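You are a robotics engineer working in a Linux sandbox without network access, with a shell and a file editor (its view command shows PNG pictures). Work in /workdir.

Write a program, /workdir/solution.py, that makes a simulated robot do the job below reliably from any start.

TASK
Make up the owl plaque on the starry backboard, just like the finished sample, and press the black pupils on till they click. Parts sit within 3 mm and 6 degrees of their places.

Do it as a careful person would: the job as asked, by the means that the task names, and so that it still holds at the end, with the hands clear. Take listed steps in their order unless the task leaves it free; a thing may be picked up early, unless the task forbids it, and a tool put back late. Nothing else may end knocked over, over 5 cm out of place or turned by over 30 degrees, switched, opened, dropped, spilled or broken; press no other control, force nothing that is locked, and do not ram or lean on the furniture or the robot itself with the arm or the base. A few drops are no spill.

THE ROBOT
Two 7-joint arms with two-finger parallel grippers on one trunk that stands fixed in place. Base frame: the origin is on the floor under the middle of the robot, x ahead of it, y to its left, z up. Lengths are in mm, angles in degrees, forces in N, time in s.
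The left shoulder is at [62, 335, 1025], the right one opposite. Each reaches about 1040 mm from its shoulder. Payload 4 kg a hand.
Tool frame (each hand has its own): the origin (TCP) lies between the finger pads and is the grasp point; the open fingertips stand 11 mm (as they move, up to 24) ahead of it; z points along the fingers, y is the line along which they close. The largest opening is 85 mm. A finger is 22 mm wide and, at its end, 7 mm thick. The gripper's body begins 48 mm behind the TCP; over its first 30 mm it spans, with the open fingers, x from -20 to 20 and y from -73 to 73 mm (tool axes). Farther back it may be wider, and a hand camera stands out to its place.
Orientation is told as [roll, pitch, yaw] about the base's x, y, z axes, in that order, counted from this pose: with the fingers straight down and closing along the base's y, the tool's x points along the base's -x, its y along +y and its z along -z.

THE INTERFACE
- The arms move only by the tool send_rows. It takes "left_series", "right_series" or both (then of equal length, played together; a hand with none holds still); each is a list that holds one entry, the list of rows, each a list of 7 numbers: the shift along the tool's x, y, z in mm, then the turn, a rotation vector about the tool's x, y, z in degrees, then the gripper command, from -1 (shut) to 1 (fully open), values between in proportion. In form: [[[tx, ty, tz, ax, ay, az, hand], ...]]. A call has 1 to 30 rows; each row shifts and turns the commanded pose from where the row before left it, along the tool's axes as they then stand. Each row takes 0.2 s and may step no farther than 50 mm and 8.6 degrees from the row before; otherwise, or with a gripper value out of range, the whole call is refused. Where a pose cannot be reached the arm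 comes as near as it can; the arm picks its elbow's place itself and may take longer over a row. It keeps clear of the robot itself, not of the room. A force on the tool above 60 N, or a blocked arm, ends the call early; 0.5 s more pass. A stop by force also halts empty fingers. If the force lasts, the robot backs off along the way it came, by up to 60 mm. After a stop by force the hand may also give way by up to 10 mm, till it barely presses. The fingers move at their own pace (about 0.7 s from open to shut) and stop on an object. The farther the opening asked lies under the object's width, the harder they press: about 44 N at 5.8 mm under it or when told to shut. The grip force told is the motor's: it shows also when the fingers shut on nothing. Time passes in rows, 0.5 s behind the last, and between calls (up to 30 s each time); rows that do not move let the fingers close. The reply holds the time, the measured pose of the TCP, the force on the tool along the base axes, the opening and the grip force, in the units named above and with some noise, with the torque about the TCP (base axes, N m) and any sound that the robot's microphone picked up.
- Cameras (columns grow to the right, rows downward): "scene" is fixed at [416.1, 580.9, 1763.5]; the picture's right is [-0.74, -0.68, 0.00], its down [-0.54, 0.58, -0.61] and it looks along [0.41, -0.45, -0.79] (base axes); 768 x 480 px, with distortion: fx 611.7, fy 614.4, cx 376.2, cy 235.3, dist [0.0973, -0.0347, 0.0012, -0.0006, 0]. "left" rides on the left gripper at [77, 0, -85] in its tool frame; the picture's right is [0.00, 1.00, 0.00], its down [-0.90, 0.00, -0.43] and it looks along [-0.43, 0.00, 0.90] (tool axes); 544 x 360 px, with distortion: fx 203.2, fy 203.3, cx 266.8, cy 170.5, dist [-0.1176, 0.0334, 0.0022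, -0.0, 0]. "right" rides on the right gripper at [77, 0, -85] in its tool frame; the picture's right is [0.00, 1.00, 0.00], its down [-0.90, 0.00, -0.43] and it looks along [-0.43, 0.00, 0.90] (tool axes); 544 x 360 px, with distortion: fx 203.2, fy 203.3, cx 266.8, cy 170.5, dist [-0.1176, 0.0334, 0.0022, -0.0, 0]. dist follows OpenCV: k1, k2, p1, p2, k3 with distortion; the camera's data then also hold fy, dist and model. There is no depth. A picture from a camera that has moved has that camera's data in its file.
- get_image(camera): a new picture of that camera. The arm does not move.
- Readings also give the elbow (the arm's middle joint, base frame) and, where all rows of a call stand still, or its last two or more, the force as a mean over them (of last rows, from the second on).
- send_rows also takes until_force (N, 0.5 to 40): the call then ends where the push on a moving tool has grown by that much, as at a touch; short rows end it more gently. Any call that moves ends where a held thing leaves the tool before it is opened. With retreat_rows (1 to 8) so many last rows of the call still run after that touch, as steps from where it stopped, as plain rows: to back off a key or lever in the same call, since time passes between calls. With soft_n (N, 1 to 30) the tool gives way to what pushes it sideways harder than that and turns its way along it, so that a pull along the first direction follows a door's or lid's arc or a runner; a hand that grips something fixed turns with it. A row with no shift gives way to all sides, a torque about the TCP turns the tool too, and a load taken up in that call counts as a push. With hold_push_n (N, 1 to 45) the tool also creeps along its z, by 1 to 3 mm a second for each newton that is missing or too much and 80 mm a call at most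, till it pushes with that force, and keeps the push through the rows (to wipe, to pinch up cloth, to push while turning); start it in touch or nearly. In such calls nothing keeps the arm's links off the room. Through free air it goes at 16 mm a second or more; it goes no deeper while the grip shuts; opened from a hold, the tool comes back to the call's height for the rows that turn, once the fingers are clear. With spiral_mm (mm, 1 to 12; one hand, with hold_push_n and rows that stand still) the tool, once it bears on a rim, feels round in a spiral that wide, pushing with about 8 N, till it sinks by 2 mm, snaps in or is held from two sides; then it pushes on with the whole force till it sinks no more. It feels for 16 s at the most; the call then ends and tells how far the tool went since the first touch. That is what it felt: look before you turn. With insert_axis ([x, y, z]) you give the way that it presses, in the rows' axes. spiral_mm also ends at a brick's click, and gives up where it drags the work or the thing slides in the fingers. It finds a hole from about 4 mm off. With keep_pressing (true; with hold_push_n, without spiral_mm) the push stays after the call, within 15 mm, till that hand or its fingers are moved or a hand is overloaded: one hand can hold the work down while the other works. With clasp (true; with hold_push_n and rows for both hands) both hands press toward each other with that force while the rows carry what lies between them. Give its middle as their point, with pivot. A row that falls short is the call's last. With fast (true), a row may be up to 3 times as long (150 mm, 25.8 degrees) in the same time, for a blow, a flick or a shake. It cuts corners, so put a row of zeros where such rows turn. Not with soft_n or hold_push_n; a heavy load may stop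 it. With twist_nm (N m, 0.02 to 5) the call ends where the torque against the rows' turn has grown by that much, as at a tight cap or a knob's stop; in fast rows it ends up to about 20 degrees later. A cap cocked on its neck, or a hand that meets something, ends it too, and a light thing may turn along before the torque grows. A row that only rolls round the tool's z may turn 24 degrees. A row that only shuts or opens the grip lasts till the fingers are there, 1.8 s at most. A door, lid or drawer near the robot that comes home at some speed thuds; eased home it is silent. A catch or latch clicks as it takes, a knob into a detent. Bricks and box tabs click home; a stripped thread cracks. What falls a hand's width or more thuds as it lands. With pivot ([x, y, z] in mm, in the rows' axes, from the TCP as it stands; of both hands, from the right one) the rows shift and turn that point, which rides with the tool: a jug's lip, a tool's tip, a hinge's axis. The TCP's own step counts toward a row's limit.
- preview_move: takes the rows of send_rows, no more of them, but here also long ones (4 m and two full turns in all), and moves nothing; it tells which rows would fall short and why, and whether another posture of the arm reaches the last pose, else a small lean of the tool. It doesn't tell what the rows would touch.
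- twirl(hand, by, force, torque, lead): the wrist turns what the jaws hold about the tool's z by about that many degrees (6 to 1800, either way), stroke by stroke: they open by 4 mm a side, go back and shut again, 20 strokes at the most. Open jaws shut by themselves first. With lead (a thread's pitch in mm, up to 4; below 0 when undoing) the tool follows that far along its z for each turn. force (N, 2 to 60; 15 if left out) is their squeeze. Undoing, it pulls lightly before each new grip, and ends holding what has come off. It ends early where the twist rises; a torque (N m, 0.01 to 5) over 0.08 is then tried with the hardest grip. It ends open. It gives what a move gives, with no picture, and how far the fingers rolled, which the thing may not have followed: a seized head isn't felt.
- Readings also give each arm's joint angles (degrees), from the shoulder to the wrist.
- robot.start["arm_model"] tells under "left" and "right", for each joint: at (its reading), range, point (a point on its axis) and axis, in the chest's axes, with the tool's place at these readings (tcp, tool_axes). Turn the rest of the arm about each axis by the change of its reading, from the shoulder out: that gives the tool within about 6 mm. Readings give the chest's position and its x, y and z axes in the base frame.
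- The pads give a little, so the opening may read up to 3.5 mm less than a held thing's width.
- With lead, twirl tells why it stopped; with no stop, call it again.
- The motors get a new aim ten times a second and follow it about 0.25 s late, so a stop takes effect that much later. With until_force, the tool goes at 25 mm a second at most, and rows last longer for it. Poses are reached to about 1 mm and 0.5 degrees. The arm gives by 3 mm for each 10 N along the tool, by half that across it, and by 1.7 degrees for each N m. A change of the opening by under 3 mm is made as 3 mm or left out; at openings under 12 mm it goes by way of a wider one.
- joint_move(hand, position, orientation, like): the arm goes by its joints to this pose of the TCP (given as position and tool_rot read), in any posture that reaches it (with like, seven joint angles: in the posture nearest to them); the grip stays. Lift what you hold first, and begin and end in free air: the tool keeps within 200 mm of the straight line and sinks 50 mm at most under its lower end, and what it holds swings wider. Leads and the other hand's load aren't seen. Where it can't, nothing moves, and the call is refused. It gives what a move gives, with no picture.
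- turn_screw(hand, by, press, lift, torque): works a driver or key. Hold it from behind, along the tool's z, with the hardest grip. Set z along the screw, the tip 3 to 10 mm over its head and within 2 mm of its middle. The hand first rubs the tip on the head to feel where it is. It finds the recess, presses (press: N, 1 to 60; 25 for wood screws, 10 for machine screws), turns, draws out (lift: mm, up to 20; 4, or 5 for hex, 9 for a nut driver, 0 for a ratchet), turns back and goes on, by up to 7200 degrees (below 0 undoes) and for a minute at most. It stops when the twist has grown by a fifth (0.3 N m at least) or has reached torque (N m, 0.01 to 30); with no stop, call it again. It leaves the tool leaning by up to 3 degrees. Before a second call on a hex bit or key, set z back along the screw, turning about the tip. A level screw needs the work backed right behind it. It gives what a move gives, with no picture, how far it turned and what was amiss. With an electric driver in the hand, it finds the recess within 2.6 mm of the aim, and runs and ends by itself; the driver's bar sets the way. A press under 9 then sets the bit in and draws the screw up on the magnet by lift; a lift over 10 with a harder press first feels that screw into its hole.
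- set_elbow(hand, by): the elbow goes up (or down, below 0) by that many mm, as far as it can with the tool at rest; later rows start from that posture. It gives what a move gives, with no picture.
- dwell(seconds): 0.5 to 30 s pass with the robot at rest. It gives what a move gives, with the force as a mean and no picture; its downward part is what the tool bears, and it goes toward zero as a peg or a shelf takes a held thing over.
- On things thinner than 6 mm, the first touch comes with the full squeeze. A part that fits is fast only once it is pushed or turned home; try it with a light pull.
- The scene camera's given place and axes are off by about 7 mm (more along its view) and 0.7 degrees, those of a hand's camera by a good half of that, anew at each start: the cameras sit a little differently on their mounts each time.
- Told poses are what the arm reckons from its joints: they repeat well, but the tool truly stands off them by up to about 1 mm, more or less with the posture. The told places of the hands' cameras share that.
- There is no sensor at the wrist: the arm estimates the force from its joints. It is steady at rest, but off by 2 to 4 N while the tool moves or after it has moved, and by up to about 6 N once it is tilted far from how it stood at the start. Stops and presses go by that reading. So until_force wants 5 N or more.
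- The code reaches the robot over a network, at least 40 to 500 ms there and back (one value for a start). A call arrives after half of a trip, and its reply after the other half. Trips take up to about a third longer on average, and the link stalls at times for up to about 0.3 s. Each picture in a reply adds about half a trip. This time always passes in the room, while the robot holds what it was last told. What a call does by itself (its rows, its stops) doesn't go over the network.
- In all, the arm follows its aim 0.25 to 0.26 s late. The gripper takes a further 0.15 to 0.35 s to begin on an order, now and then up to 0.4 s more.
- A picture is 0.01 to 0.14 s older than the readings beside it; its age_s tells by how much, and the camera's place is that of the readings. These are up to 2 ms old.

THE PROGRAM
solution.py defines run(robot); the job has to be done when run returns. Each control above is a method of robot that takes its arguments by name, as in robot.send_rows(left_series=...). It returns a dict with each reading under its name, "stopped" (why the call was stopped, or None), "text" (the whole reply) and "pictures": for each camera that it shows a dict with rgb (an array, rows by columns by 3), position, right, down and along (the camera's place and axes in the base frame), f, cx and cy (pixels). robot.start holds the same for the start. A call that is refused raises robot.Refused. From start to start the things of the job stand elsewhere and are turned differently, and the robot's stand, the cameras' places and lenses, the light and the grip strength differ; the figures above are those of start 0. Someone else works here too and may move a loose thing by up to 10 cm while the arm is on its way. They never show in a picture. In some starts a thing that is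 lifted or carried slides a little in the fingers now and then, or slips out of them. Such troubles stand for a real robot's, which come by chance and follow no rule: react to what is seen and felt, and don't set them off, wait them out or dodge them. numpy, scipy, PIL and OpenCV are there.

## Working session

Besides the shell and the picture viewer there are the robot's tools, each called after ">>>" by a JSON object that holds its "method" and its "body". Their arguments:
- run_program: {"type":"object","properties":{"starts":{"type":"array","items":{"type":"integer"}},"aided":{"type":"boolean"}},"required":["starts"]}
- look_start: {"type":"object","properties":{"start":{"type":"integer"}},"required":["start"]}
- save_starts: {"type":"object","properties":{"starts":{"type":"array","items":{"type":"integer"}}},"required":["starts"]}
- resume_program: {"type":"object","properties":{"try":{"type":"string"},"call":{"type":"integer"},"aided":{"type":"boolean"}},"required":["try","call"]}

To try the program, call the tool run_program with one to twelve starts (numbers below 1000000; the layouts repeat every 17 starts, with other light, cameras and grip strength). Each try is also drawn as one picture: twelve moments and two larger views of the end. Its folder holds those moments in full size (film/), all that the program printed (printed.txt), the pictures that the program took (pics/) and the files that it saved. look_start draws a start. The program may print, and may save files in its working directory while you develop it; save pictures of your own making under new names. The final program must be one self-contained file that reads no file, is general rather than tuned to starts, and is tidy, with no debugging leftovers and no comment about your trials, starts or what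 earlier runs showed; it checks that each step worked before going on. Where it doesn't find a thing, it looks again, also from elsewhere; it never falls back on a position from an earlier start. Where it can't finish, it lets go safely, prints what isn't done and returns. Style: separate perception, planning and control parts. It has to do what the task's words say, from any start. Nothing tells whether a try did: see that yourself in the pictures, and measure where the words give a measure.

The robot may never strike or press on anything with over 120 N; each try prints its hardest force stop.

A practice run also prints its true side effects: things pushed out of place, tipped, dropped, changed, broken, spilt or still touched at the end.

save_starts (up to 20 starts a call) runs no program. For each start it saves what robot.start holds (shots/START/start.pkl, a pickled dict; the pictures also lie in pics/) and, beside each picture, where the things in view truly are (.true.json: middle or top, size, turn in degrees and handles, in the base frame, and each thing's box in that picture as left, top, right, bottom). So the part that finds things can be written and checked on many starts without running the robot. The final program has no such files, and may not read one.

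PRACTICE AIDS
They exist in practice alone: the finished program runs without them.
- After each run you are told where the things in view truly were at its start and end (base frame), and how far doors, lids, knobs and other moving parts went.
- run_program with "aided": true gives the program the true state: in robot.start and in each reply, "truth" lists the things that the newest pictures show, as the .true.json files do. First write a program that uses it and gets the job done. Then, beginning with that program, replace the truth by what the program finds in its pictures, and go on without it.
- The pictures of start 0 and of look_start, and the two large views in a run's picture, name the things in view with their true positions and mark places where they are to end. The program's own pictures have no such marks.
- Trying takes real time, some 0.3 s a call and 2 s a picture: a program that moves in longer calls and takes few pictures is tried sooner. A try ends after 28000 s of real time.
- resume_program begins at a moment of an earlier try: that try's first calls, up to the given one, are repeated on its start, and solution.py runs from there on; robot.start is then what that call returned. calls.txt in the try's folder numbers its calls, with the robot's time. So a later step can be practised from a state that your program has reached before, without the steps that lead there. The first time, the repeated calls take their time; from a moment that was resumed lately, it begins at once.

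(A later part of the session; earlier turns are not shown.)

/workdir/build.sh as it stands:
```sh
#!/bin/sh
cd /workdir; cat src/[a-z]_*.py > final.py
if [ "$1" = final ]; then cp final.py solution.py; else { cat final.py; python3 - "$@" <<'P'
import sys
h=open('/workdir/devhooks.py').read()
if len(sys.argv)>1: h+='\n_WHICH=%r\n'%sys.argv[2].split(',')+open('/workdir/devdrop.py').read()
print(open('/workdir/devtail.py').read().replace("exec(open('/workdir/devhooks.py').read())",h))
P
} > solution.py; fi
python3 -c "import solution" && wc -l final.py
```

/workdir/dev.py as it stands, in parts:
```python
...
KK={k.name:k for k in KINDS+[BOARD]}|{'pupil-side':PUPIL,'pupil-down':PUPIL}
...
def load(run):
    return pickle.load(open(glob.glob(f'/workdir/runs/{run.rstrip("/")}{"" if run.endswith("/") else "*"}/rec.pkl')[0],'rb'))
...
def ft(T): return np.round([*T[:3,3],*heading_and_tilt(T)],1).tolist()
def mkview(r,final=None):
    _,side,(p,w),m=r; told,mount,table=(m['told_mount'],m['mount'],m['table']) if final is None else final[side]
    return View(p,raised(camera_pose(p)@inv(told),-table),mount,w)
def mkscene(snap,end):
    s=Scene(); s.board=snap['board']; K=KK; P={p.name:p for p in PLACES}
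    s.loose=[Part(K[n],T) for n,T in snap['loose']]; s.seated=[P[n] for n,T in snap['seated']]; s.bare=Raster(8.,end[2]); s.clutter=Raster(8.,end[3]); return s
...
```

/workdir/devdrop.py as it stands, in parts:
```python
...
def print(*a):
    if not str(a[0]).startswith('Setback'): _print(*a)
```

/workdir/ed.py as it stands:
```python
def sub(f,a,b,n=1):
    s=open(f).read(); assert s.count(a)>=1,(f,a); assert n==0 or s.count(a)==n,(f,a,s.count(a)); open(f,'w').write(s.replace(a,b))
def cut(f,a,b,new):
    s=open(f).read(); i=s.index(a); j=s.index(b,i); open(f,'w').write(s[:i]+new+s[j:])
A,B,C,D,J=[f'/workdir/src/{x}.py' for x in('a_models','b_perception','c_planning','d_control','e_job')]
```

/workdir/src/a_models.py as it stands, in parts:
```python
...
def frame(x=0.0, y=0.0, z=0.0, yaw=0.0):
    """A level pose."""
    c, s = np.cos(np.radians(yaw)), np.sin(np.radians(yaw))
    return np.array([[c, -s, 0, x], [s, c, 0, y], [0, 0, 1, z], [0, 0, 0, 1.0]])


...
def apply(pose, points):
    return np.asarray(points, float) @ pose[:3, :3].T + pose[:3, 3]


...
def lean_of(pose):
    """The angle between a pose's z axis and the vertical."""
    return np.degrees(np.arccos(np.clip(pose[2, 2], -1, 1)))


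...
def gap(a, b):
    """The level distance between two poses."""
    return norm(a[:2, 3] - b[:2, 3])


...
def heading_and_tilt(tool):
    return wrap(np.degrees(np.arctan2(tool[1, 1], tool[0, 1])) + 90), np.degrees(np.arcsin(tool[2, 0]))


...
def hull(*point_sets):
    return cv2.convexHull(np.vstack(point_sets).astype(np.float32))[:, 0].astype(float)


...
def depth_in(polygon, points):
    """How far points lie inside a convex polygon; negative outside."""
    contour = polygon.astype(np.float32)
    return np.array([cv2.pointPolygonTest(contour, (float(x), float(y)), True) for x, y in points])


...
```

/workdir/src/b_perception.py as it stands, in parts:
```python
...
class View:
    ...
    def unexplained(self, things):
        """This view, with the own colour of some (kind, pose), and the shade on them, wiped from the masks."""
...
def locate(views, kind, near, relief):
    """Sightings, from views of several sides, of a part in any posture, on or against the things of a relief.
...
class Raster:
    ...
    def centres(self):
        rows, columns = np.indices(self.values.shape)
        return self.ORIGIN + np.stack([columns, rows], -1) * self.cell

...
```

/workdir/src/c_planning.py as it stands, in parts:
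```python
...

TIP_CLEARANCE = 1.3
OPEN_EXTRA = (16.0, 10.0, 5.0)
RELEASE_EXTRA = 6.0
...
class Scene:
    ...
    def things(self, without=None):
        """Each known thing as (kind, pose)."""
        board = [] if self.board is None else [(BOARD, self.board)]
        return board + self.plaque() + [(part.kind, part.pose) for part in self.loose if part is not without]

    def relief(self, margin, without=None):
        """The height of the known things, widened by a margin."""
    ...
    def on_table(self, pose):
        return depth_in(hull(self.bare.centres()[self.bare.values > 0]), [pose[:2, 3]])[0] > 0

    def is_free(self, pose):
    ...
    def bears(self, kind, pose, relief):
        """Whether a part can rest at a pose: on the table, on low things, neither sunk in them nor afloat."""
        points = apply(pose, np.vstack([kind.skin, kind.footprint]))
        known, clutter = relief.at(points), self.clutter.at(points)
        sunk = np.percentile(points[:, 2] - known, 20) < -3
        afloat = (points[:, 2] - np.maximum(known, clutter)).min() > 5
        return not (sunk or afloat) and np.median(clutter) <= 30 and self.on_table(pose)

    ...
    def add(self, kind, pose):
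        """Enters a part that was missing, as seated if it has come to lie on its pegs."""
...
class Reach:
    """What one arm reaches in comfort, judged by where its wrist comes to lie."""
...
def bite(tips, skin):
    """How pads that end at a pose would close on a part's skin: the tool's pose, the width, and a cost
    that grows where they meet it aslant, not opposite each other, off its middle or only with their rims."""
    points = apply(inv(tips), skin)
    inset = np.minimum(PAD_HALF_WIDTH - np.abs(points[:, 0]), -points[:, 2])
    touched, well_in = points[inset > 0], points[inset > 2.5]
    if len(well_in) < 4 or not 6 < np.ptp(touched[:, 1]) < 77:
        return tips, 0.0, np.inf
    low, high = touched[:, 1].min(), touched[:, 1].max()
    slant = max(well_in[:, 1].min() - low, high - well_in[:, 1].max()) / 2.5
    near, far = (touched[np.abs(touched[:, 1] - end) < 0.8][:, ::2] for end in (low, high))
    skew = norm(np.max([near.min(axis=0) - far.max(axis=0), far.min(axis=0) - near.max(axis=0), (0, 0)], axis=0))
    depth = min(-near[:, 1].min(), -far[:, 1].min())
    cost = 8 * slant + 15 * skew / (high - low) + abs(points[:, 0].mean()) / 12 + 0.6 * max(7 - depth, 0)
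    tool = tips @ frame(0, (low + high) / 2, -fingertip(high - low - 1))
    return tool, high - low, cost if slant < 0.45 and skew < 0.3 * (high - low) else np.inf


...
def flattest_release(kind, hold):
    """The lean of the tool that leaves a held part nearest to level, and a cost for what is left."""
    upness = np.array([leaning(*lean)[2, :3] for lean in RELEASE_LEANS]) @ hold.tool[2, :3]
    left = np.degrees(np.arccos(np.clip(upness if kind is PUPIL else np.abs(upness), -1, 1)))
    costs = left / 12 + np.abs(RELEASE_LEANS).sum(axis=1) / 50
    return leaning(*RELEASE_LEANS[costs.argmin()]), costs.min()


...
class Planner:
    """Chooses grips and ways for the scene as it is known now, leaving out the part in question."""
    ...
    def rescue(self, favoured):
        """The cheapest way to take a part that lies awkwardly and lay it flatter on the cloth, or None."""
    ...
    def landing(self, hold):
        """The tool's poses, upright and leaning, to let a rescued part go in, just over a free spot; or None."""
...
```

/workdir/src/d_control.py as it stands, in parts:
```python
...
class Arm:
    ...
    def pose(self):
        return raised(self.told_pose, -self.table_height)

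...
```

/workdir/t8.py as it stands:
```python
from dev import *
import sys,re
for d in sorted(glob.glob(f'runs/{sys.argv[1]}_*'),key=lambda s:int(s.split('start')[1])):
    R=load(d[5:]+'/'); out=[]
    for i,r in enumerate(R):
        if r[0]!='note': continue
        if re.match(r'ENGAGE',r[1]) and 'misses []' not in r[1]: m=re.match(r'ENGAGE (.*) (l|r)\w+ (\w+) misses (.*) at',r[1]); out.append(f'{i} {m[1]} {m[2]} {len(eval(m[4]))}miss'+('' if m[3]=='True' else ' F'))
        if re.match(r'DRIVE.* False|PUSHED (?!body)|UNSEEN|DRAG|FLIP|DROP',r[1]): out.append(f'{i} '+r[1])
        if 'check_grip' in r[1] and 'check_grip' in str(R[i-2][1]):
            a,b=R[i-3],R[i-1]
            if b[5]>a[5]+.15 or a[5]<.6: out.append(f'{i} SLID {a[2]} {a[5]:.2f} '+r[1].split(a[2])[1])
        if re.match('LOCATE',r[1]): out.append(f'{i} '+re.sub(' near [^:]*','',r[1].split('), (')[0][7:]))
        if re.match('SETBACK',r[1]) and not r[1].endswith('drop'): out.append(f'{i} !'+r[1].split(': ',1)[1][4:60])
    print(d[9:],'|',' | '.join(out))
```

```bash
cd /workdir && cat > t20.py <<'E'
from dev import *
import sys,re
def searches(R):
    out=[];cur=[]
    for i,r in enumerate(R):
        if r[0]=='shot' and ('search' in r[3]['by'] or 'sight' in r[3]['by']): cur.append(r)
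        if r[0]=='note' and r[1].startswith('LOCATE'):
            m=re.match(r'LOCATE (.*) near (\[.*?\])',r[1]); 
            if cur: out.append((i,KK[m[1]],frame(*eval(m[2])),cur))
            cur=[]
    return out
def reaches(): return {h:Reach(np.array([60,335*s,265.])) for h,s in(('left',1),('right',-1))}
if __name__=='__main__':
  for run in sys.argv[1:]:
    R=load(run+'/'); seen=set()
    for i,k,near,shots in searches(R):
        sc=mkscene(shots[-1][3]['scene'],R[-1]); tr=[(*x['centre'][:2],x['centre'][2]-760,x['tilt']) for s in shots for x in s[3]['truth'] or [] if k.name in x['name'] and 'sample' not in x['name'] and gap(frame(*x['centre']),near)<200]
        tr=sorted(set(tuple(map(int,t)) for t in tr)); key=(k.name,tuple(tr),int(near[0,3]//20),int(near[1,3]//20))
        if key in seen: continue
        seen.add(key); t0=time.time()
        views=[mkview(s) for s in shots]; things,rel=sc.things(),sc.relief(0)
        S=locate([v.unexplained(things) for v in views],k,near,rel)
        ok=[s for s in S if s.score>.6 and sc.bears(k,s.pose,rel) and not any(o is k and gap(p,s.pose)<12 for o,p in things)]
        f=lambda s:(*np.round(apply(s.pose,k.skin).mean(0)).astype(int).tolist(),round(lean_of(s.pose)),round(float(s.score),2))
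        t1=time.time(); msg=''
        if ok:
            sc.add(k,ok[0].pose); p=sc.loose[-1]
            if p.askew:
                t=Planner(sc,reaches(),p).rescue(lambda h:0)
                if t is None: msg='NO WAY'
                else:
                    T=p.pose@t.hold.tool; rl=flattest_release(k,t.hold); L=Planner(sc,reaches(),p).landing(t.hold)
                    msg='%s w%.0f o%.0f hold %.1f cost %.1f ht %s left %.0f land %s'%(t.hold.side[0],t.hold.width,t.opening,t.hold.cost,t.cost,np.round(heading_and_tilt(T)),lean_of(rl[0]@inv(t.hold.tool)),L and ft(L[1]))
        print(run[4:],i,k.name,'true',tr,'->',[f(s) for s in ok[:2]] or ['rej',*[f(s) for s in S[:1]]],'%.0fs %.0fs'%(t1-t0,time.time()-t1),msg)
E
(python3 t20.py 015_start4 015_start16 014_start9 > v/o1.txt 2>&1 &  python3 t20.py 015_start13 015_start6 > v/o2.txt 2>&1; wait; cat v/o1.txt v/o2.txt)
```

```text
start4 315 heart true [(633, 29, 23, 3)] -> [(634, 29, 23, 0, 0.98), (634, 29, 23, 0, 0.98)] 10s 1s l w42 o58 hold 0.7 cost 0.8 ht [38. -0.] left 0 land [610.9, 143.3, 26.0, -48.4, 0.0]
start4 393 beak true [(663, -32, 19, 138)] -> [(663, -33, 19, 41, 0.83), (663, -33, 19, 40, 0.82)] 6s 1s l w16 o32 hold 5.6 cost 6.1 ht [-100.   56.] left 0 land [546.8, -136.0, 31.7, 15.4, 16.0]
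start4 403 beak true [(663, -32, 19, 138)] -> [(663, -33, 19, 41, 0.83), (663, -33, 19, 40, 0.83)] 7s 1s l w17 o27 hold 5.0 cost 7.0 ht [-100.   56.] left 0 land [546.1, -135.9, 31.0, 15.4, 16.0]
start4 427 eye disc true [(528, 77, 4, 0)] -> [(528, 77, 5, 0, 1.0), (528, 77, 5, 0, 1.0)] 4s 0s 
start4 453 eye disc true [(689, 22, 22, 0)] -> [(689, 22, 22, 0, 1.0), (689, 22, 22, 0, 1.0)] 9s 1s l w38 o48 hold 0.3 cost 2.5 ht [-30.   0.] left 0 land [534.5, 129.5, 25.4, -23.4, 0.0]
start4 527 eye disc true [(694, -68, 17, 18), (712, 17, 23, 0)] -> [(695, -69, 17, 19, 0.92), (695, -69, 17, 19, 0.92)] 6s 1s r w38 o54 hold 0.0 cost 0.0 ht [1. 1.] left 0 land [562.0, -136.0, 24.5, 21.6, 0.0]
start4 588 beak true [(664, -31, 19, 138)] -> [(664, -32, 17, 40, 0.8), (665, -32, 17, 40, 0.8)] 7s 1s NO WAY
start4 653 pupil true [(609, -33, 15, 0)] -> [(610, -32, 17, 90, 0.72), (610, -32, 18, 90, 0.68)] 4s 1s l w12 o22 hold 4.0 cost 10.4 ht [-120.   16.] left 46 land [550.1, 121.2, 31.2, -25.8, 0.0]
start4 661 pupil true [(713, 344, 6, 0)] -> [(714, 345, 6, 0, 0.99), (714, 345, 6, 0, 0.99)] 4s 0s 
start4 671 pupil true [(609, -33, 15, 0)] -> [(611, -32, 18, 104, 0.77), (611, -32, 17, 115, 0.78)] 7s 1s l w18 o28 hold 3.2 cost 9.3 ht [-30.  -0.] left 38 land [515.4, -106.9, 22.3, -13.1, 66.0]
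start4 764 pupil true [(611, -30, 15, 0)] -> [(612, -28, 18, 90, 0.72), (611, -29, 21, 3, 0.7)] 6s 1s l w13 o23 hold 4.4 cost 10.7 ht [-75.   0.] left 46 land [521.1, -121.5, 30.7, -73.1, 0.0]
start4 840 pupil true [(613, -30, 15, 0)] -> [(614, -30, 18, 90, 0.71), (613, -29, 17, 0, 0.69)] 7s 1s l w12 o22 hold 3.0 cost 9.2 ht [-75.   0.] left 45 land [520.2, -117.5, 30.2, -73.1, 0.0]
start16 338 heart true [(563, 97, 26, 16)] -> [(565, 97, 26, 16, 0.99), (565, 97, 26, 16, 0.99)] 8s 1s l w45 o61 hold 1.6 cost 2.0 ht [-2. -5.] left 0 land [522.9, 291.3, 27.9, -34.9, -16.0]
start16 414 beak true [(560, -15, 9, 90)] -> [(561, -16, 7, 86, 0.93), (561, -15, 9, 90, 0.85)] 6s 1s l w10 o26 hold 1.4 cost 5.7 ht [-45.  -0.] left 41 land [525.8, -71.8, 30.4, -43.0, 0.0]
start16 423 beak true [(560, -15, 9, 90)] -> [(562, -15, 10, 90, 0.8), (562, -15, 10, 90, 0.79)] 4s 1s l w10 o26 hold 0.1 cost 4.7 ht [-45.   0.] left 45 land [541.2, -70.8, 29.7, -11.5, 0.0]
start16 438 beak true [(560, -15, 9, 90)] -> [(561, -16, 9, 90, 0.69), (561, -16, 9, 90, 0.68)] 6s 1s l w10 o26 hold 0.2 cost 4.8 ht [-45.  -0.] left 135 land [520.8, -70.0, 29.4, -69.9, 0.0]
start9 133 wing true [(680, -96, 13, 0), (682, -20, 13, 0)] -> [(681, -95, 13, 0, 1.0), (681, -95, 14, 0, 1.0)] 1s 1s r w69 o79 hold 1.7 cost 3.3 ht [98.  0.] left 0 land [608.7, -566.8, 19.4, -23.0, 0.0]
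start9 143 wing true [(680, -96, 13, 0), (682, -20, 13, 0)] -> [(681, -95, 13, 0, 1.0), (681, -95, 13, 0, 1.0)] 1s 0s r w69 o79 hold 1.7 cost 3.3 ht [98.  0.] left 0 land [608.7, -566.8, 19.7, -23.0, 0.0]
start9 206 head true [(738, -252, 10, 0)] -> [(743, -252, 4, 0, 0.97), (743, -252, 4, 0, 0.97)] 2s 0s 
start9 391 wing true [(679, -96, 13, 0), (681, -21, 13, 0)] -> [(679, -96, 13, 0, 1.0), (679, -96, 13, 0, 1.0)] 1s 0s r w18 o28 hold 6.3 cost 7.8 ht [-8.  0.] left 0 land [589.5, -225.3, 31.4, -19.4, 0.0]
start9 486 pupil true [(712, 60, 6, 180), (758, -44, 34, 0)] -> [(713, 59, 6, 180, 0.99), (713, 59, 6, 180, 0.99)] 13s 1s l w18 o34 hold 0.5 cost 10.7 ht [-128.  -16.] left 98 land [589.3, 54.9, 21.2, 3.1, 66.0]
start13 121 wing true [(514, 18, 13, 0), (589, 54, 13, 0)] -> [(516, 18, 13, 0, 1.0), (516, 18, 13, 0, 1.0)] 1s 0s l w26 o42 hold 0.4 cost 0.4 ht [-75.   0.] left 0 land [657.5, 200.7, 27.4, -12.7, 0.0]
start13 342 heart true [(700, -55, 4, 0)] -> [(699, -56, 4, 0, 1.0), (699, -56, 4, 0, 1.0)] 9s 0s 
start13 367 heart true [(640, -7, 8, 13)] -> [(640, -8, 7, 14, 0.99), (640, -8, 7, 14, 0.99)] 9s 1s r w43 o59 hold 0.8 cost 1.1 ht [12.  3.] left 0 land [589.4, -144.0, 25.9, 80.7, 16.0]
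start13 392 beak true [(525, -81, 9, 90)] -> [(525, -81, 10, 91, 0.78), (525, -82, 7, 96, 0.78)] 6s 1s r w10 o26 hold 0.3 cost 4.9 ht [30. -0.] left 136 land [524.1, -125.0, 29.4, 52.6, 0.0]
start13 401 beak true [(525, -81, 9, 90)] -> [(527, -81, 14, 66, 0.65), (527, -81, 14, 66, 0.64)] 8s 1s l w19 o35 hold 0.6 cost 3.3 ht [-82.  -0.] left 17 land [506.9, -133.0, 21.1, -16.1, 66.0]
start13 435 beak true [] -> [(956, -754, 7, 90, 0.77), (974, -720, 10, 90, 0.71)] 19s 0s NO WAY
start13 443 beak true [] -> [(903, -749, 38, 62, 0.69), (953, -749, 7, 120, 0.62)] 46s 1s NO WAY
start13 467 eye disc true [(567, -88, 9, 15)] -> [(568, -88, 7, 15, 0.97), (568, -88, 7, 15, 0.97)] 3s 1s r w38 o54 hold 0.0 cost 0.1 ht [90. 15.] left 0 land [538.5, -135.8, 26.1, 22.6, 0.0]
start13 494 eye disc true [(515, -112, 10, 17)] -> [(515, -112, 9, 19, 0.98), (515, -112, 9, 19, 0.98)] 3s 1s r w38 o54 hold 0.0 cost 0.1 ht [96. 19.] left 0 land [514.1, -135.9, 24.7, 23.7, 0.0]
start13 521 eye disc true [(514, -113, 9, 17)] -> [(515, -112, 9, 18, 0.96), (515, -112, 9, 18, 0.96)] 3s 2s r w38 o54 hold 0.0 cost 0.4 ht [83. 18.] left 0 land [514.3, -135.9, 25.3, 23.7, 0.0]
start13 554 eye disc true [(514, -112, 9, 17)] -> [(514, -112, 7, 18, 0.94), (514, -112, 7, 18, 0.94)] 3s 1s l w38 o54 hold 0.0 cost 0.4 ht [-105.  -18.] left 0 land [513.6, -135.6, 26.1, -46.1, 0.0]
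start13 664 beak true [] -> [(941, -762, 7, 90, 0.65), (918, -760, 34, 98, 0.69)] 37s 0s NO WAY
start13 672 beak true [] -> [(898, -717, 15, 95, 0.66), (935, -761, 7, 72, 0.65)] 47s 1s NO WAY
start13 680 beak true [] -> [(933, -760, 4, 34, 0.75), (897, -723, 25, 55, 0.69)] 27s 1s NO WAY
start13 693 eye disc true [(515, -112, 9, 16)] -> [(515, -111, 8, 17, 0.97), (515, -111, 8, 17, 0.97)] 3s 1s r w38 o54 hold 0.0 cost 0.2 ht [90. 17.] left 0 land [514.4, -135.8, 25.6, 23.7, 0.0]
start13 775 eye disc true [(566, -16, 34, 42)] -> [(567, -15, 33, 42, 0.98), (567, -15, 33, 42, 0.98)] 3s 1s r w38 o54 hold 0.0 cost 1.4 ht [ 8. -0.] left 9 land [537.4, -140.8, 25.8, 82.6, 33.0]
start13 817 eye disc true [(506, 34, 26, 16), (658, -64, 4, 0)] -> [(506, 33, 26, 16, 0.94), (506, 33, 26, 16, 0.94)] 4s 1s l w38 o54 hold 0.0 cost 0.0 ht [-67.  -4.] left 0 land [513.9, -135.9, 25.9, -46.1, 0.0]
start13 871 beak true [] -> [(972, -716, 10, 90, 0.67), (933, -761, 7, 90, 0.62)] 42s 1s NO WAY
start13 879 beak true [] -> ['rej', (950, -901, 5, 0, 0.93)] 46s 0s 
start13 938 pupil true [(545, -93, 6, 180)] -> [(546, -94, 5, 180, 1.0), (546, -94, 5, 180, 1.0)] 6s 1s r w18 o34 hold 0.5 cost 10.0 ht [ 68. -16.] left 98 land [535.3, -157.0, 21.2, 82.6, 66.0]
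start13 1125 pupil true [(538, -140, 9, 90), (559, -18, 34, 0)] -> [(539, -139, 8, 90, 1.0), (539, -139, 8, 90, 1.0)] 6s 1s r w18 o34 hold 0.6 cost 2.7 ht [ 82. -16.] left 9 land [535.5, -154.2, 21.2, 82.6, 66.0]
start13 1150 pupil true [(538, -140, 6, 0), (559, -18, 34, 0)] -> [(539, -140, 6, 0, 0.98), (539, -140, 6, 0, 0.98)] 6s 0s 
start6 209 head true [(714, -172, 10, 0)] -> [(719, -172, 5, 0, 0.99), (719, -172, 5, 0, 0.99)] 2s 0s 
start6 347 heart true [(584, -59, 29, 20)] -> [(585, -58, 30, 21, 0.94), (585, -58, 30, 21, 0.94)] 8s 2s r w48 o64 hold 0.0 cost 0.1 ht [82. 21.] left 0 land [561.7, -209.1, 23.6, 14.2, 0.0]
start6 424 beak true [(640, -121, 4, 0)] -> [(640, -120, 4, 0, 0.99), (640, -120, 4, 0, 0.98)] 8s 0s 
start6 478 eye disc true [(702, 5, 36, 90)] -> [(702, 5, 37, 90, 0.99), (702, 5, 37, 90, 0.99)] 6s 1s r w39 o55 hold 0.6 cost 3.8 ht [-105.  -16.] left 12 land [556.9, 123.3, 20.3, 42.7, 66.0]
start6 507 eye disc true [(515, 57, 4, 0)] -> [(514, 57, 4, 0, 0.99), (514, 57, 4, 0, 0.99)] 3s 0s 
start6 548 eye disc true [(704, 12, 22, 0), (776, 30, 5, 179)] -> [(776, 30, 5, 0, 1.0), (776, 30, 5, 0, 1.0)] 2s 0s 
start6 576 eye disc true [(704, 12, 22, 0), (769, 22, 10, 162)] -> [(769, 21, 9, 18, 1.0), (769, 21, 9, 18, 1.0)] 9s 1s l w38 o54 hold 1.0 cost 2.4 ht [ 0. 16.] left 2 land [585.4, 131.9, 25.8, -81.5, 33.0]
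start6 657 pupil true [(695, 93, 6, 0)] -> [(695, 92, 7, 0, 0.98), (695, 92, 7, 0, 0.97)] 6s 0s 
start6 715 pupil true [(705, 12, 34, 0), (723, -127, 6, 0)] -> [(722, -126, 6, 0, 0.97), (722, -126, 6, 0, 0.97)] 4s 0s 
```

```bash
cd /workdir && cat > p3.py <<'E'
from ed import *
sub(C,'''        return depth_in(hull(self.bare.centres()[self.bare.values > 0]), [pose[:2, 3]])[0] > 0
''','''        cloth = hull(self.bare.centres()[self.bare.values > 0])
        return norm(pose[:2, 3]) < WORK_RADIUS and depth_in(cloth, [pose[:2, 3]])[0] > 0
''')
sub(C,'TIP_CLEARANCE = 1.3\n','WORK_RADIUS = 1000.0\nTIP_CLEARANCE = 1.3\n')
sub(C,'slant < 0.45 and skew < 0.3 * (high - low)','slant < 0.7 and skew < 0.4 * (high - low)')
sub(C,'cost = 8 * slant + 15','cost = 25 * slant ** 2 + 3 * slant + 15')
E
python3 p3.py && ./build.sh && timeout 550 python3 mock.py 5 slip1,move2,slide4,onboard6,board9,onboard11,onboard14 2>&1 | tail -20; ./build.sh drop pupil,beak,eye,heart
```

```text
2048 final.py
13 things
  MOCK drop head [610.6 -61.9   6. ] -56 lean 7
Setback: the head slipped out of the fingers.
  MOCK move head
Setback: the grip on the head is 62 mm wide.
  MOCK slide head
  MOCK drop eye disc [553.4 -35.5   9. ] -56 lean 0
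Setback: the eye disc slipped out of the fingers.
  MOCK board
  MOCK drop wing [570.   16.5   9. ] -47 lean 0
Setback: the wing slipped out of the fingers.
  MOCK drop branch [512.6  76.4   9. ] -49 lean 0
Setback: the branch slipped out of the fingers.
The owl plaque is complete.
cpu 73 s, sim 482 s, 116 pictures
2048 final.py
```

>>> {"method": "run_program", "body": {"starts": [4,13,16,9], "aided": true}}

```text
start 4: the program ran to its end; ended at 2722 s after 1299 calls; force stops 0; side effects: none; picture: runs/018_start4/film.png
truly, at the start (base frame, mm): starry backboard middle [661.0, -5.0, 777.0], turned -92.0 degrees; wooden branch middle [640.0, 308.0, 764.0], turned 67.0 degrees; wooden owl body middle [701.0, 159.0, 764.0], turned -69.0 degrees; wooden owl head middle [717.0, -161.0, 770.0], turned -82.0 degrees; wooden owl wing middle [552.0, 405.0, 764.0], turned 10.0 degrees; wooden owl wing middle [528.0, -226.0, 764.0], turned 1.0 degrees; wooden owl feet middle [586.0, -292.0, 764.0], turned 8.0 degrees; wooden heart middle [602.0, 177.0, 764.0], turned -93.0 degrees; wooden owl beak middle [593.0, -211.0, 764.0], turned 72.0 degrees; wooden eye disc middle [530.0, 131.0, 764.0], turned -147.0 degrees; wooden eye disc middle [608.0, -412.0, 764.0], turned 151.0 degrees; pupil button middle [713.0, 344.0, 766.0], turned 51.0 degrees; pupil button middle [514.0, -75.0, 766.0], turned 88.0 degrees
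truly, at the end (base frame, mm): starry backboard middle [663.0, -3.0, 777.0], turned -93.0 degrees; wooden branch middle [583.0, 1.0, 773.0], turned -92.0 degrees; wooden owl body middle [635.0, -1.0, 773.0], turned -93.0 degrees; wooden owl head middle [712.0, -5.0, 779.0], turned -93.0 degrees; wooden owl wing middle [637.0, 46.0, 773.0], turned -101.0 degrees; wooden owl wing middle [633.0, -48.0, 773.0], turned -85.0 degrees; wooden owl feet middle [582.0, 1.0, 782.0], turned 87.0 degrees; wooden heart middle [635.0, -1.0, 782.0], turned -93.0 degrees; wooden owl beak middle [537.0, -184.0, 764.0], turned 17.0 degrees; wooden eye disc middle [711.0, 18.0, 782.0], turned 124.0 degrees; wooden eye disc middle [709.0, -27.0, 782.0], turned -152.0 degrees; pupil button middle [709.0, -27.0, 794.0], turned 87.0 degrees; pupil button middle [711.0, 17.0, 794.0], turned 119.0 degrees
Not done: beak.
cpu 382 s, sim 2722 s, 318 pictures

start 13: the program ran to its end; ended at 2013 s after 1196 calls; force stops 0; side effects: none; picture: runs/018_start13/film.png
truly, at the start (base frame, mm): starry backboard middle [540.0, 30.0, 777.0], turned 176.0 degrees; wooden branch middle [640.0, 449.0, 764.0], turned -6.0 degrees; wooden owl body middle [576.0, 279.0, 764.0], turned -3.0 degrees; wooden owl head middle [563.0, -189.0, 770.0], turned -82.0 degrees; wooden owl wing middle [699.0, 67.0, 764.0], turned 53.0 degrees; wooden owl wing middle [674.0, -269.0, 764.0], turned -168.0 degrees; wooden owl feet middle [702.0, -98.0, 764.0], turned -57.0 degrees; wooden heart middle [734.0, -14.0, 764.0], turned 94.0 degrees; wooden owl beak middle [474.0, -164.0, 764.0], turned 172.0 degrees; wooden eye disc middle [512.0, 372.0, 764.0], turned 54.0 degrees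; wooden eye disc middle [593.0, -300.0, 764.0], turned -169.0 degrees; pupil button middle [540.0, 446.0, 766.0], turned -22.0 degrees; pupil button middle [481.0, -308.0, 766.0], turned -163.0 degrees; weighing bowl middle [785.0, -220.0, 783.0], turned -90.0 degrees; finished owl sample middle [775.0, -422.0, 856.0], turned -111.0 degrees; bag of carded green buttons middle [792.0, 235.0, 765.0], turned -76.0 degrees
truly, at the end (base frame, mm): starry backboard middle [545.0, 28.0, 777.0], turned 175.0 degrees; wooden branch middle [552.0, 108.0, 773.0], turned -5.0 degrees; wooden owl body middle [547.0, 57.0, 785.0], turned -5.0 degrees; wooden owl head middle [541.0, -21.0, 779.0], turned 175.0 degrees; wooden owl wing middle [594.0, 52.0, 773.0], turned 167.0 degrees; wooden owl wing middle [500.0, 59.0, 773.0], turned -177.0 degrees; wooden owl feet middle [552.0, 109.0, 782.0], turned -5.0 degrees; wooden heart middle [610.0, 177.0, 764.0], turned 120.0 degrees; wooden owl beak middle [543.0, 7.0, 788.0], turned 175.0 degrees; wooden eye disc middle [519.0, -17.0, 782.0], turned 63.0 degrees; wooden eye disc middle [563.0, -20.0, 782.0], turned -175.0 degrees; pupil button middle [519.0, -17.0, 794.0], turned -155.0 degrees; pupil button middle [563.0, -21.0, 794.0], turned -148.0 degrees
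Not done: body, heart.
cpu 162 s, sim 2013 s, 227 pictures

start 16: the program ran to its end; ended at 1299 s after 598 calls; force stops 0; side effects: none; picture: runs/018_start16/film.png
truly, at the start (base frame, mm): starry backboard middle [600.0, 80.0, 777.0], turned -90.0 degrees; wooden branch middle [687.0, 436.0, 764.0], turned -92.0 degrees; wooden owl body middle [647.0, 224.0, 764.0], turned -72.0 degrees; wooden owl head middle [654.0, -104.0, 770.0], turned 109.0 degrees; wooden owl wing middle [644.0, 324.0, 764.0], turned 111.0 degrees; wooden owl wing middle [544.0, -152.0, 764.0], turned -48.0 degrees; wooden owl feet middle [582.0, -253.0, 764.0], turned 163.0 degrees; wooden heart middle [456.0, 310.0, 764.0], turned -35.0 degrees; wooden owl beak middle [526.0, -35.0, 764.0], turned 170.0 degrees; wooden eye disc middle [556.0, 226.0, 764.0], turned 90.0 degrees; wooden eye disc middle [462.0, 130.0, 764.0], turned 18.0 degrees; pupil button middle [526.0, 498.0, 766.0], turned 22.0 degrees; pupil button middle [623.0, -206.0, 766.0], turned 80.0 degrees; finished owl sample middle [776.0, -350.0, 856.0], turned -117.0 degrees; weighing bowl middle [785.0, -170.0, 783.0], turned -90.0 degrees
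truly, at the end (base frame, mm): starry backboard middle [607.0, 77.0, 777.0], turned -91.0 degrees; wooden branch middle [526.0, 78.0, 773.0], turned -91.0 degrees; wooden owl body middle [578.0, 78.0, 773.0], turned -91.0 degrees; wooden owl head middle [656.0, 77.0, 779.0], turned -91.0 degrees; wooden owl wing middle [579.0, 30.0, 773.0], turned -83.0 degrees; wooden owl wing middle [580.0, 124.0, 773.0], turned -98.0 degrees; wooden owl feet middle [526.0, 78.0, 782.0], turned 89.0 degrees; wooden heart middle [578.0, 77.0, 782.0], turned -90.0 degrees; wooden owl beak middle [630.0, 76.0, 782.0], turned -89.0 degrees; wooden eye disc middle [653.0, 99.0, 782.0], turned 173.0 degrees; wooden eye disc middle [654.0, 55.0, 782.0], turned -1.0 degrees; pupil button middle [654.0, 99.0, 794.0], turned 80.0 degrees; pupil button middle [654.0, 55.0, 794.0], turned 115.0 degrees
The owl plaque is complete.
cpu 136 s, sim 1299 s, 133 pictures

start 9: the program ran to its end; ended at 4073 s after 1863 calls; force stops 0; side effects: none; picture: runs/018_start9/film.png
truly, at the start (base frame, mm): starry backboard middle [713.0, -66.0, 777.0], turned -88.0 degrees; wooden branch middle [606.0, 75.0, 764.0], turned 11.0 degrees; wooden owl body middle [736.0, 102.0, 764.0], turned -168.0 degrees; wooden owl head middle [738.0, -251.0, 770.0], turned -85.0 degrees; wooden owl wing middle [616.0, 316.0, 764.0], turned 62.0 degrees; wooden owl wing middle [632.0, -238.0, 764.0], turned 175.0 degrees; wooden owl feet middle [615.0, -466.0, 764.0], turned 118.0 degrees; wooden heart middle [581.0, 171.0, 764.0], turned 30.0 degrees; wooden owl beak middle [580.0, -235.0, 764.0], turned -33.0 degrees; wooden eye disc middle [653.0, 197.0, 764.0], turned 161.0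 degrees; wooden eye disc middle [638.0, -333.0, 764.0], turned -70.0 degrees; pupil button middle [693.0, 271.0, 766.0], turned -64.0 degrees; pupil button middle [760.0, -367.0, 766.0], turned 0.0 degrees; bag of carded green buttons middle [892.0, 135.0, 765.0], turned -76.0 degrees; cream gift card middle [885.0, -10.0, 760.0], turned -76.0 degrees
truly, at the end (base frame, mm): starry backboard middle [637.0, -224.0, 777.0], turned -71.0 degrees; wooden branch middle [560.0, -251.0, 773.0], turned -71.0 degrees; wooden owl body middle [609.0, -234.0, 785.0], turned -71.0 degrees; wooden owl head middle [682.0, -208.0, 779.0], turned -71.0 degrees; wooden owl wing middle [626.0, -278.0, 773.0], turned -63.0 degrees; wooden owl wing middle [595.0, -189.0, 773.0], turned -79.0 degrees; wooden owl feet middle [560.0, -250.0, 782.0], turned 107.0 degrees; wooden heart middle [581.0, 171.0, 764.0], turned 30.0 degrees; wooden owl beak middle [658.0, -217.0, 784.0], turned -71.0 degrees; wooden eye disc middle [689.0, -230.0, 782.0], turned 59.0 degrees; wooden eye disc middle [674.0, -189.0, 782.0], turned -135.0 degrees; pupil button middle [754.0, -61.0, 766.0], turned -133.0 degrees; pupil button middle [762.0, -106.0, 766.0], turned 20.0 degrees
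Not done: head, beak, left eye disc, right eye disc, left wing, right wing, branch, feet, body, heart, left pupil, right pupil.
cpu 427 s, sim 4072 s, 779 pictures
```

```bash
cd /workdir && python3 t8.py 018 | cut -c1-2200
```

```text
start4 | 104 DROP beak | 117 beak: [([637.6, -93.9, 6.8, 160.6], 90, 0.67 | 141 beak: [([560.4, -137.0, 7.7, -159.3], 90, 0.81 | 142 FLIP done | 166 beak: [([563.8, -145.3, 7.1, -158.0], 90, 0.95 | 167 FLIP done | 191 beak: [([560.0, -136.0, 7.6, -156.5], 90, 0.85 | 192 FLIP done | 218 beak: [([564.6, -145.7, 6.0, -161.5], 90, 0.96 | 219 FLIP done | 244 beak: [([560.1, -135.7, 6.1, -157.7], 88, 0.9 | 245 FLIP done | 269 beak: [([561.0, -138.8, 8.2, -152.8], 90, 0.9 | 270 FLIP done | 296 beak: [([559.7, -134.8, 9.4, -174.4], 84, 0.9 | 297 FLIP done | 322 beak: [([558.7, -134.5, 9.5, -150.8], 92, 0.97 | 323 FLIP done | 324 !rip will do for the beak | 350 beak: [([563.5, -147.9, 7.4, -161.4], 90, 0.9 | 351 FLIP done | 375 beak: [([565.6, -144.4, 6.8, -162.2], 90, 0.88 | 376 FLIP done | 400 beak: [([563.5, -146.3, 6.8, -160.1], 90, 0.92 | 401 FLIP done | 426 beak: [([560.8, -135.4, 8.3, -151.8], 90, 0.87 | 427 FLIP done | 451 beak: [([563.7, -147.2, 7.4, -160.9], 90, 0.88 | 452 FLIP done | 476 beak: [([559.5, -136.8, 6.3, -160.4], 88, 0.9 | 477 FLIP done | 502 beak: [([562.4, -138.9, 7.6, -155.4], 90, 0.85 | 503 FLIP done | 528 beak: [([563.0, -148.0, 7.6, -161.4], 90, 0.94 | 529 FLIP done | 530 !rip will do for the beak | 541 DROP left eye disc | 554 eye disc: [([685.7, 28.8, 17.4, 1.5], 0, 1.0 | 579 eye disc: [([538.0, 128.1, -1.0, 0.1], 0, 1.0 | 580 FLIP done | 623 DROP right eye disc | 636 eye disc: [([694.2, -75.2, 8.1, -0.3], 0, 1.0 | 660 eye disc: [([634.7, -135.9, -1.3, 1.2], 0, 1.0 | 661 FLIP done | 877 DROP heart | 890 heart: [([632.0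, 10.5, 23.0, -95.1], 21, 0.97 | 914 heart: [([565.3, 150.4, -0.7, -19.2], 0, 1.0 | 915 FLIP done | 970 beak: [([563.6, -145.2, 7.0, -166.4], 90, 0.85 | 971 FLIP done | 995 beak: [([564.2, -146.1, 7.1, -162.3], 90, 0.91 | 996 FLIP done | 1022 beak: [([559.6, -133.1, 9.7, -151.8], 93, 0.98 | 1023 FLIP done | 1047 beak: [([563.7, -148.4, 7.0, -163.8], 90, 0.91 | 1048 FLIP done | 1072 beak: [([569.5, -168.3, 10.6, -127.3], 93, 0.95 | 1073 FLIP done | 1095 beak: [([560.8, -196.0, 7.2, -167.0], 90, 0.92 | 1096 FLIP done | 1118 beak: [([556.9, -192.5, -0.9, 76.2], 0, 0.99 | 1119 FLIP done | 1139 beak: [([538.1, -184.8, -0.8, 77.6], 
start9 | 73 !head slipped out of the fingers | 85 head: [([736.0, -250.2, -0.4, -85.9], 0, 0.98 | 127 DROP beak | 140 beak: [([667.0, -191.5, -0.0, -135.6], 0, 0.98 | 149 beak: [([667.6, -191.5, -0.0, -135.6], 0, 1.0 | 190 DROP left eye disc | 203 eye disc: [([729.0, -112.9, 15.6, -2.2], 22, 0.99 | 212 eye disc: [([729.3, -113.0, 14.9, -3.0], 21, 0.98 | 236 eye disc: [([706.2, -207.6, -0.6, -0.7], 0, 1.0 | 237 FLIP done | 279 DROP right eye disc | 292 eye disc: [([735.1, -21.5, 18.9, 3.9], 31, 0.93 | 316 eye disc: [([706.9, -207.2, -0.6, 1.5], 0, 1.0 | 317 FLIP done | 358 !wing slipped out of the fingers | 370 wing: [([636.7, -215.8, -0.4, 178.1], 0, 1.0 | 493 !grip on the feet is 0 mm wide | 503 feet: [([603.3, -533.6, -0.4, 120.5], 0, 0.99 | 570 body l 2miss | 573 DRIVE body False at [0.3, 0.9, 23.1]  | 596 body l 5miss F | 610 body l 5miss | 643 !body would not go all the way down | 648 UNSEEN body | 649 !body cannot be seen on the pegs | 658 body: [([686.6, -68.1, 20.0, 91.8], 12, 0.87 | 686 body: [] | 687 FLIP done | 688 !body is out of sight | 701 body: [] | 728 !ody is in sight | 741 body: [] | 768 !ody is in sight | 781 body: [] | 808 !ody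 is in sight | 821 body: [] | 848 !ody is in sight | 861 body: [] | 888 !ody is in sight | 899 DROP left pupil | 916 pupil: [([839.3, 77.9, 16.2, 112.9], 65, 0.71)] | 929 pupil: [([900.6, 111.8, 7.8, -111.8], 90, 0.66 | 930 !e is no way to take the pupil | 938 pupil: [([693.9, 269.6, -0.8, 6.5], 0, 0.97 | 939 !e is no way to take the pupil | 946 pupil: [([869.0, 249.1, -0.1, -56.0], 0, 0.63)] | 953 pupil: [([834.2, 146.4, 0.2, -0.2], 0, 0.72 | 965 DROP right pupil | 982 pupil: [] | 986 !pupil is not where it was seen | 993 pupil: [([844.6, 252.1, 7.4, -0.6], 90, 0.74 | 1000 pupil: [([873.4, 155.1, 7.5, 140.3], 90, 0.83 | 1001 !e is no way to take the pupil | 1008 pupil: [([834.6, 146.6, 0.8, -7.4], 0, 0.74 | 1012 !pupil is not where it was seen | 1019 pupil: [([833.8, 146.7, 1.1, -2.3], 0, 0.76 | 1023 !pupil is not where it was seen | 1030 pupil: [([908.9, 245.5, 8.2, -169.4], 90, 0.61 | 1037 pupil: [([834.2, 146.3, 0.5, -27.8], 0, 0.8 | 1041 !pupil is not where it was seen | 1048 pupil: [([836.1, 146.2, -3.3, 4.3], 23,
start13 | 101 DROP beak | 114 beak: [([506.6, -84.8, -0.3, 174.6], 0, 0.99 | 160 DROP left eye disc | 173 eye disc: [([544.5, -22.0, 25.9, -4.6], 29, 0.85 | 199 eye disc: [([514.8, -135.1, -1.2, 1.1], 0, 1.0 | 200 FLIP done | 245 DROP right eye disc | 258 eye disc: [([509.8, 67.3, 15.0, -0.5], 22, 0.95 | 282 eye disc: [([515.4, 200.0, -1.3, 2.7], 0, 1.0 | 283 FLIP done | 419 !feet is not where it was seen | 426 feet: [([642.5, -104.4, -0.4, 115.5], 0, 0.96 | 512 !body would not go all the way down | 531 !body would not go all the way down | 550 !body would not go all the way down | 562 DROP heart | 575 heart: [([664.0, 14.6, 0.2, 119.3], 0, 0.99 | 610 heart l 3miss F | 633 heart l 6miss F | 653 heart l 9miss F | 677 heart l 12miss F | 678 !heart would not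 go on the pegs | 693 heart: [([680.2, 152.0, -0.6, 120.3], 0, 1.0 | 730 heart l 3miss F | 756 heart l 6miss F | 780 heart l 9miss F | 802 heart l 12miss F | 803 !heart would not go on the pegs | 818 heart: [([608.9, 176.3, -0.5, 121.5], 0, 1.0 | 838 !body would not go all the way down | 857 !body would not go all the way down | 876 !body would not go all the way down | 909 heart l 3miss F | 930 heart l 6miss F | 954 heart l 9miss F | 977 heart l 12miss F | 978 !heart would not go on the pegs | 993 heart: [([609.5, 175.4, -0.3, 120.5], 0, 1.0 | 1027 heart l 3miss F | 1048 heart l 6miss F | 1071 heart l 9miss F | 1096 heart l 12miss F | 1097 !heart would not go on the pegs | 1112 heart: [([608.3, 175.3, -0.6, 121.2], 0, 1.0 | 1143 heart l 3miss F | 1163 heart l 6miss F | 1194 heart l 9miss F | 1221 heart l 12miss F | 1222 !heart would not go on the pegs | 1237 heart: [([608.7, 175.5, -0.5, 121.3], 0, 1.0 | 1257 !body would not go all the way down | 1276 !body would not go all the way down | 1307 heart l 3miss F | 1329 heart l 6miss F | 1353 heart l 9miss F | 1372 heart l 12miss F | 1373 !heart would not go on the pegs | 1388 heart: [([610.4, 176.0, -0.4, 120.5], 0, 1.0 | 1424 heart l 3miss F | 1444 heart l 6miss F | 1465 heart l 9miss F | 1492 heart l 12miss F | 1493 !heart would not go on the pegs | 1508 heart: [([610.7, 175.8, -0.4, 120.1], 0, 1.0 | 1520 DROP left pupil | 1533 pupil: [([561.0, 39.5, 33.4, -50.0
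start16 | 107 DROP beak | 120 beak: [([590.3, 20.5, 9.2, 154.4], 0, 1.0 | 146 beak: [([539.0, -64.5, -0.1, -131.5], 0, 1.0 | 147 FLIP done | 177 beak l 3miss F | 188 beak l 3miss | 191 DRIVE beak False at [-0.4, 0.4, 13.7]  | 207 beak l 3miss | 227 DROP left eye disc | 240 eye disc: [([603.7, 163.1, 6.2, 0.6], 19, 0.98 | 264 eye disc: [([538.1, 222.9, -0.6, 0.0], 0, 1.0 | 265 FLIP done | 296 left eye disc l 3miss F | 310 left eye disc l 4miss | 331 DROP right eye disc | 344 eye disc: [([622.7, 62.8, 23.5, -2.3], 20, 0.99 | 368 eye disc: [([563.6, -64.6, -0.3, -0.2], 0, 1.0 | 369 FLIP done | 396 right eye disc l 1miss | 480 right wing l 2miss | 593 body l 3miss F | 613 body l 6miss F | 633 body l 8miss | 671 DROP heart | 684 heart: [([573.3, 89.9, 24.3, -89.1], 19, 0.99 | 710 heart: [([538.4, 223.0, -0.3, -66.8], 0, 1.0 | 711 FLIP done | 744 heart l 3miss F | 756 heart l 3miss | 776 DROP left pupil | 789 pupil: [([644.3, 134.4, 8.9, -10.3], 0, 0.83 | 816 pupil: [([562.1, 198.5, 0.1, 18.2], 0, 0.98 | 817 FLIP done | 845 left pupil l 1miss | 866 DROP right pupil | 879 pupil: [([643.1, -44.2, 0.1, -12.0], 0, 0.99 | 888 pupil: [([643.3, -44.6, -0.5, -24.8], 0, 0.98
```

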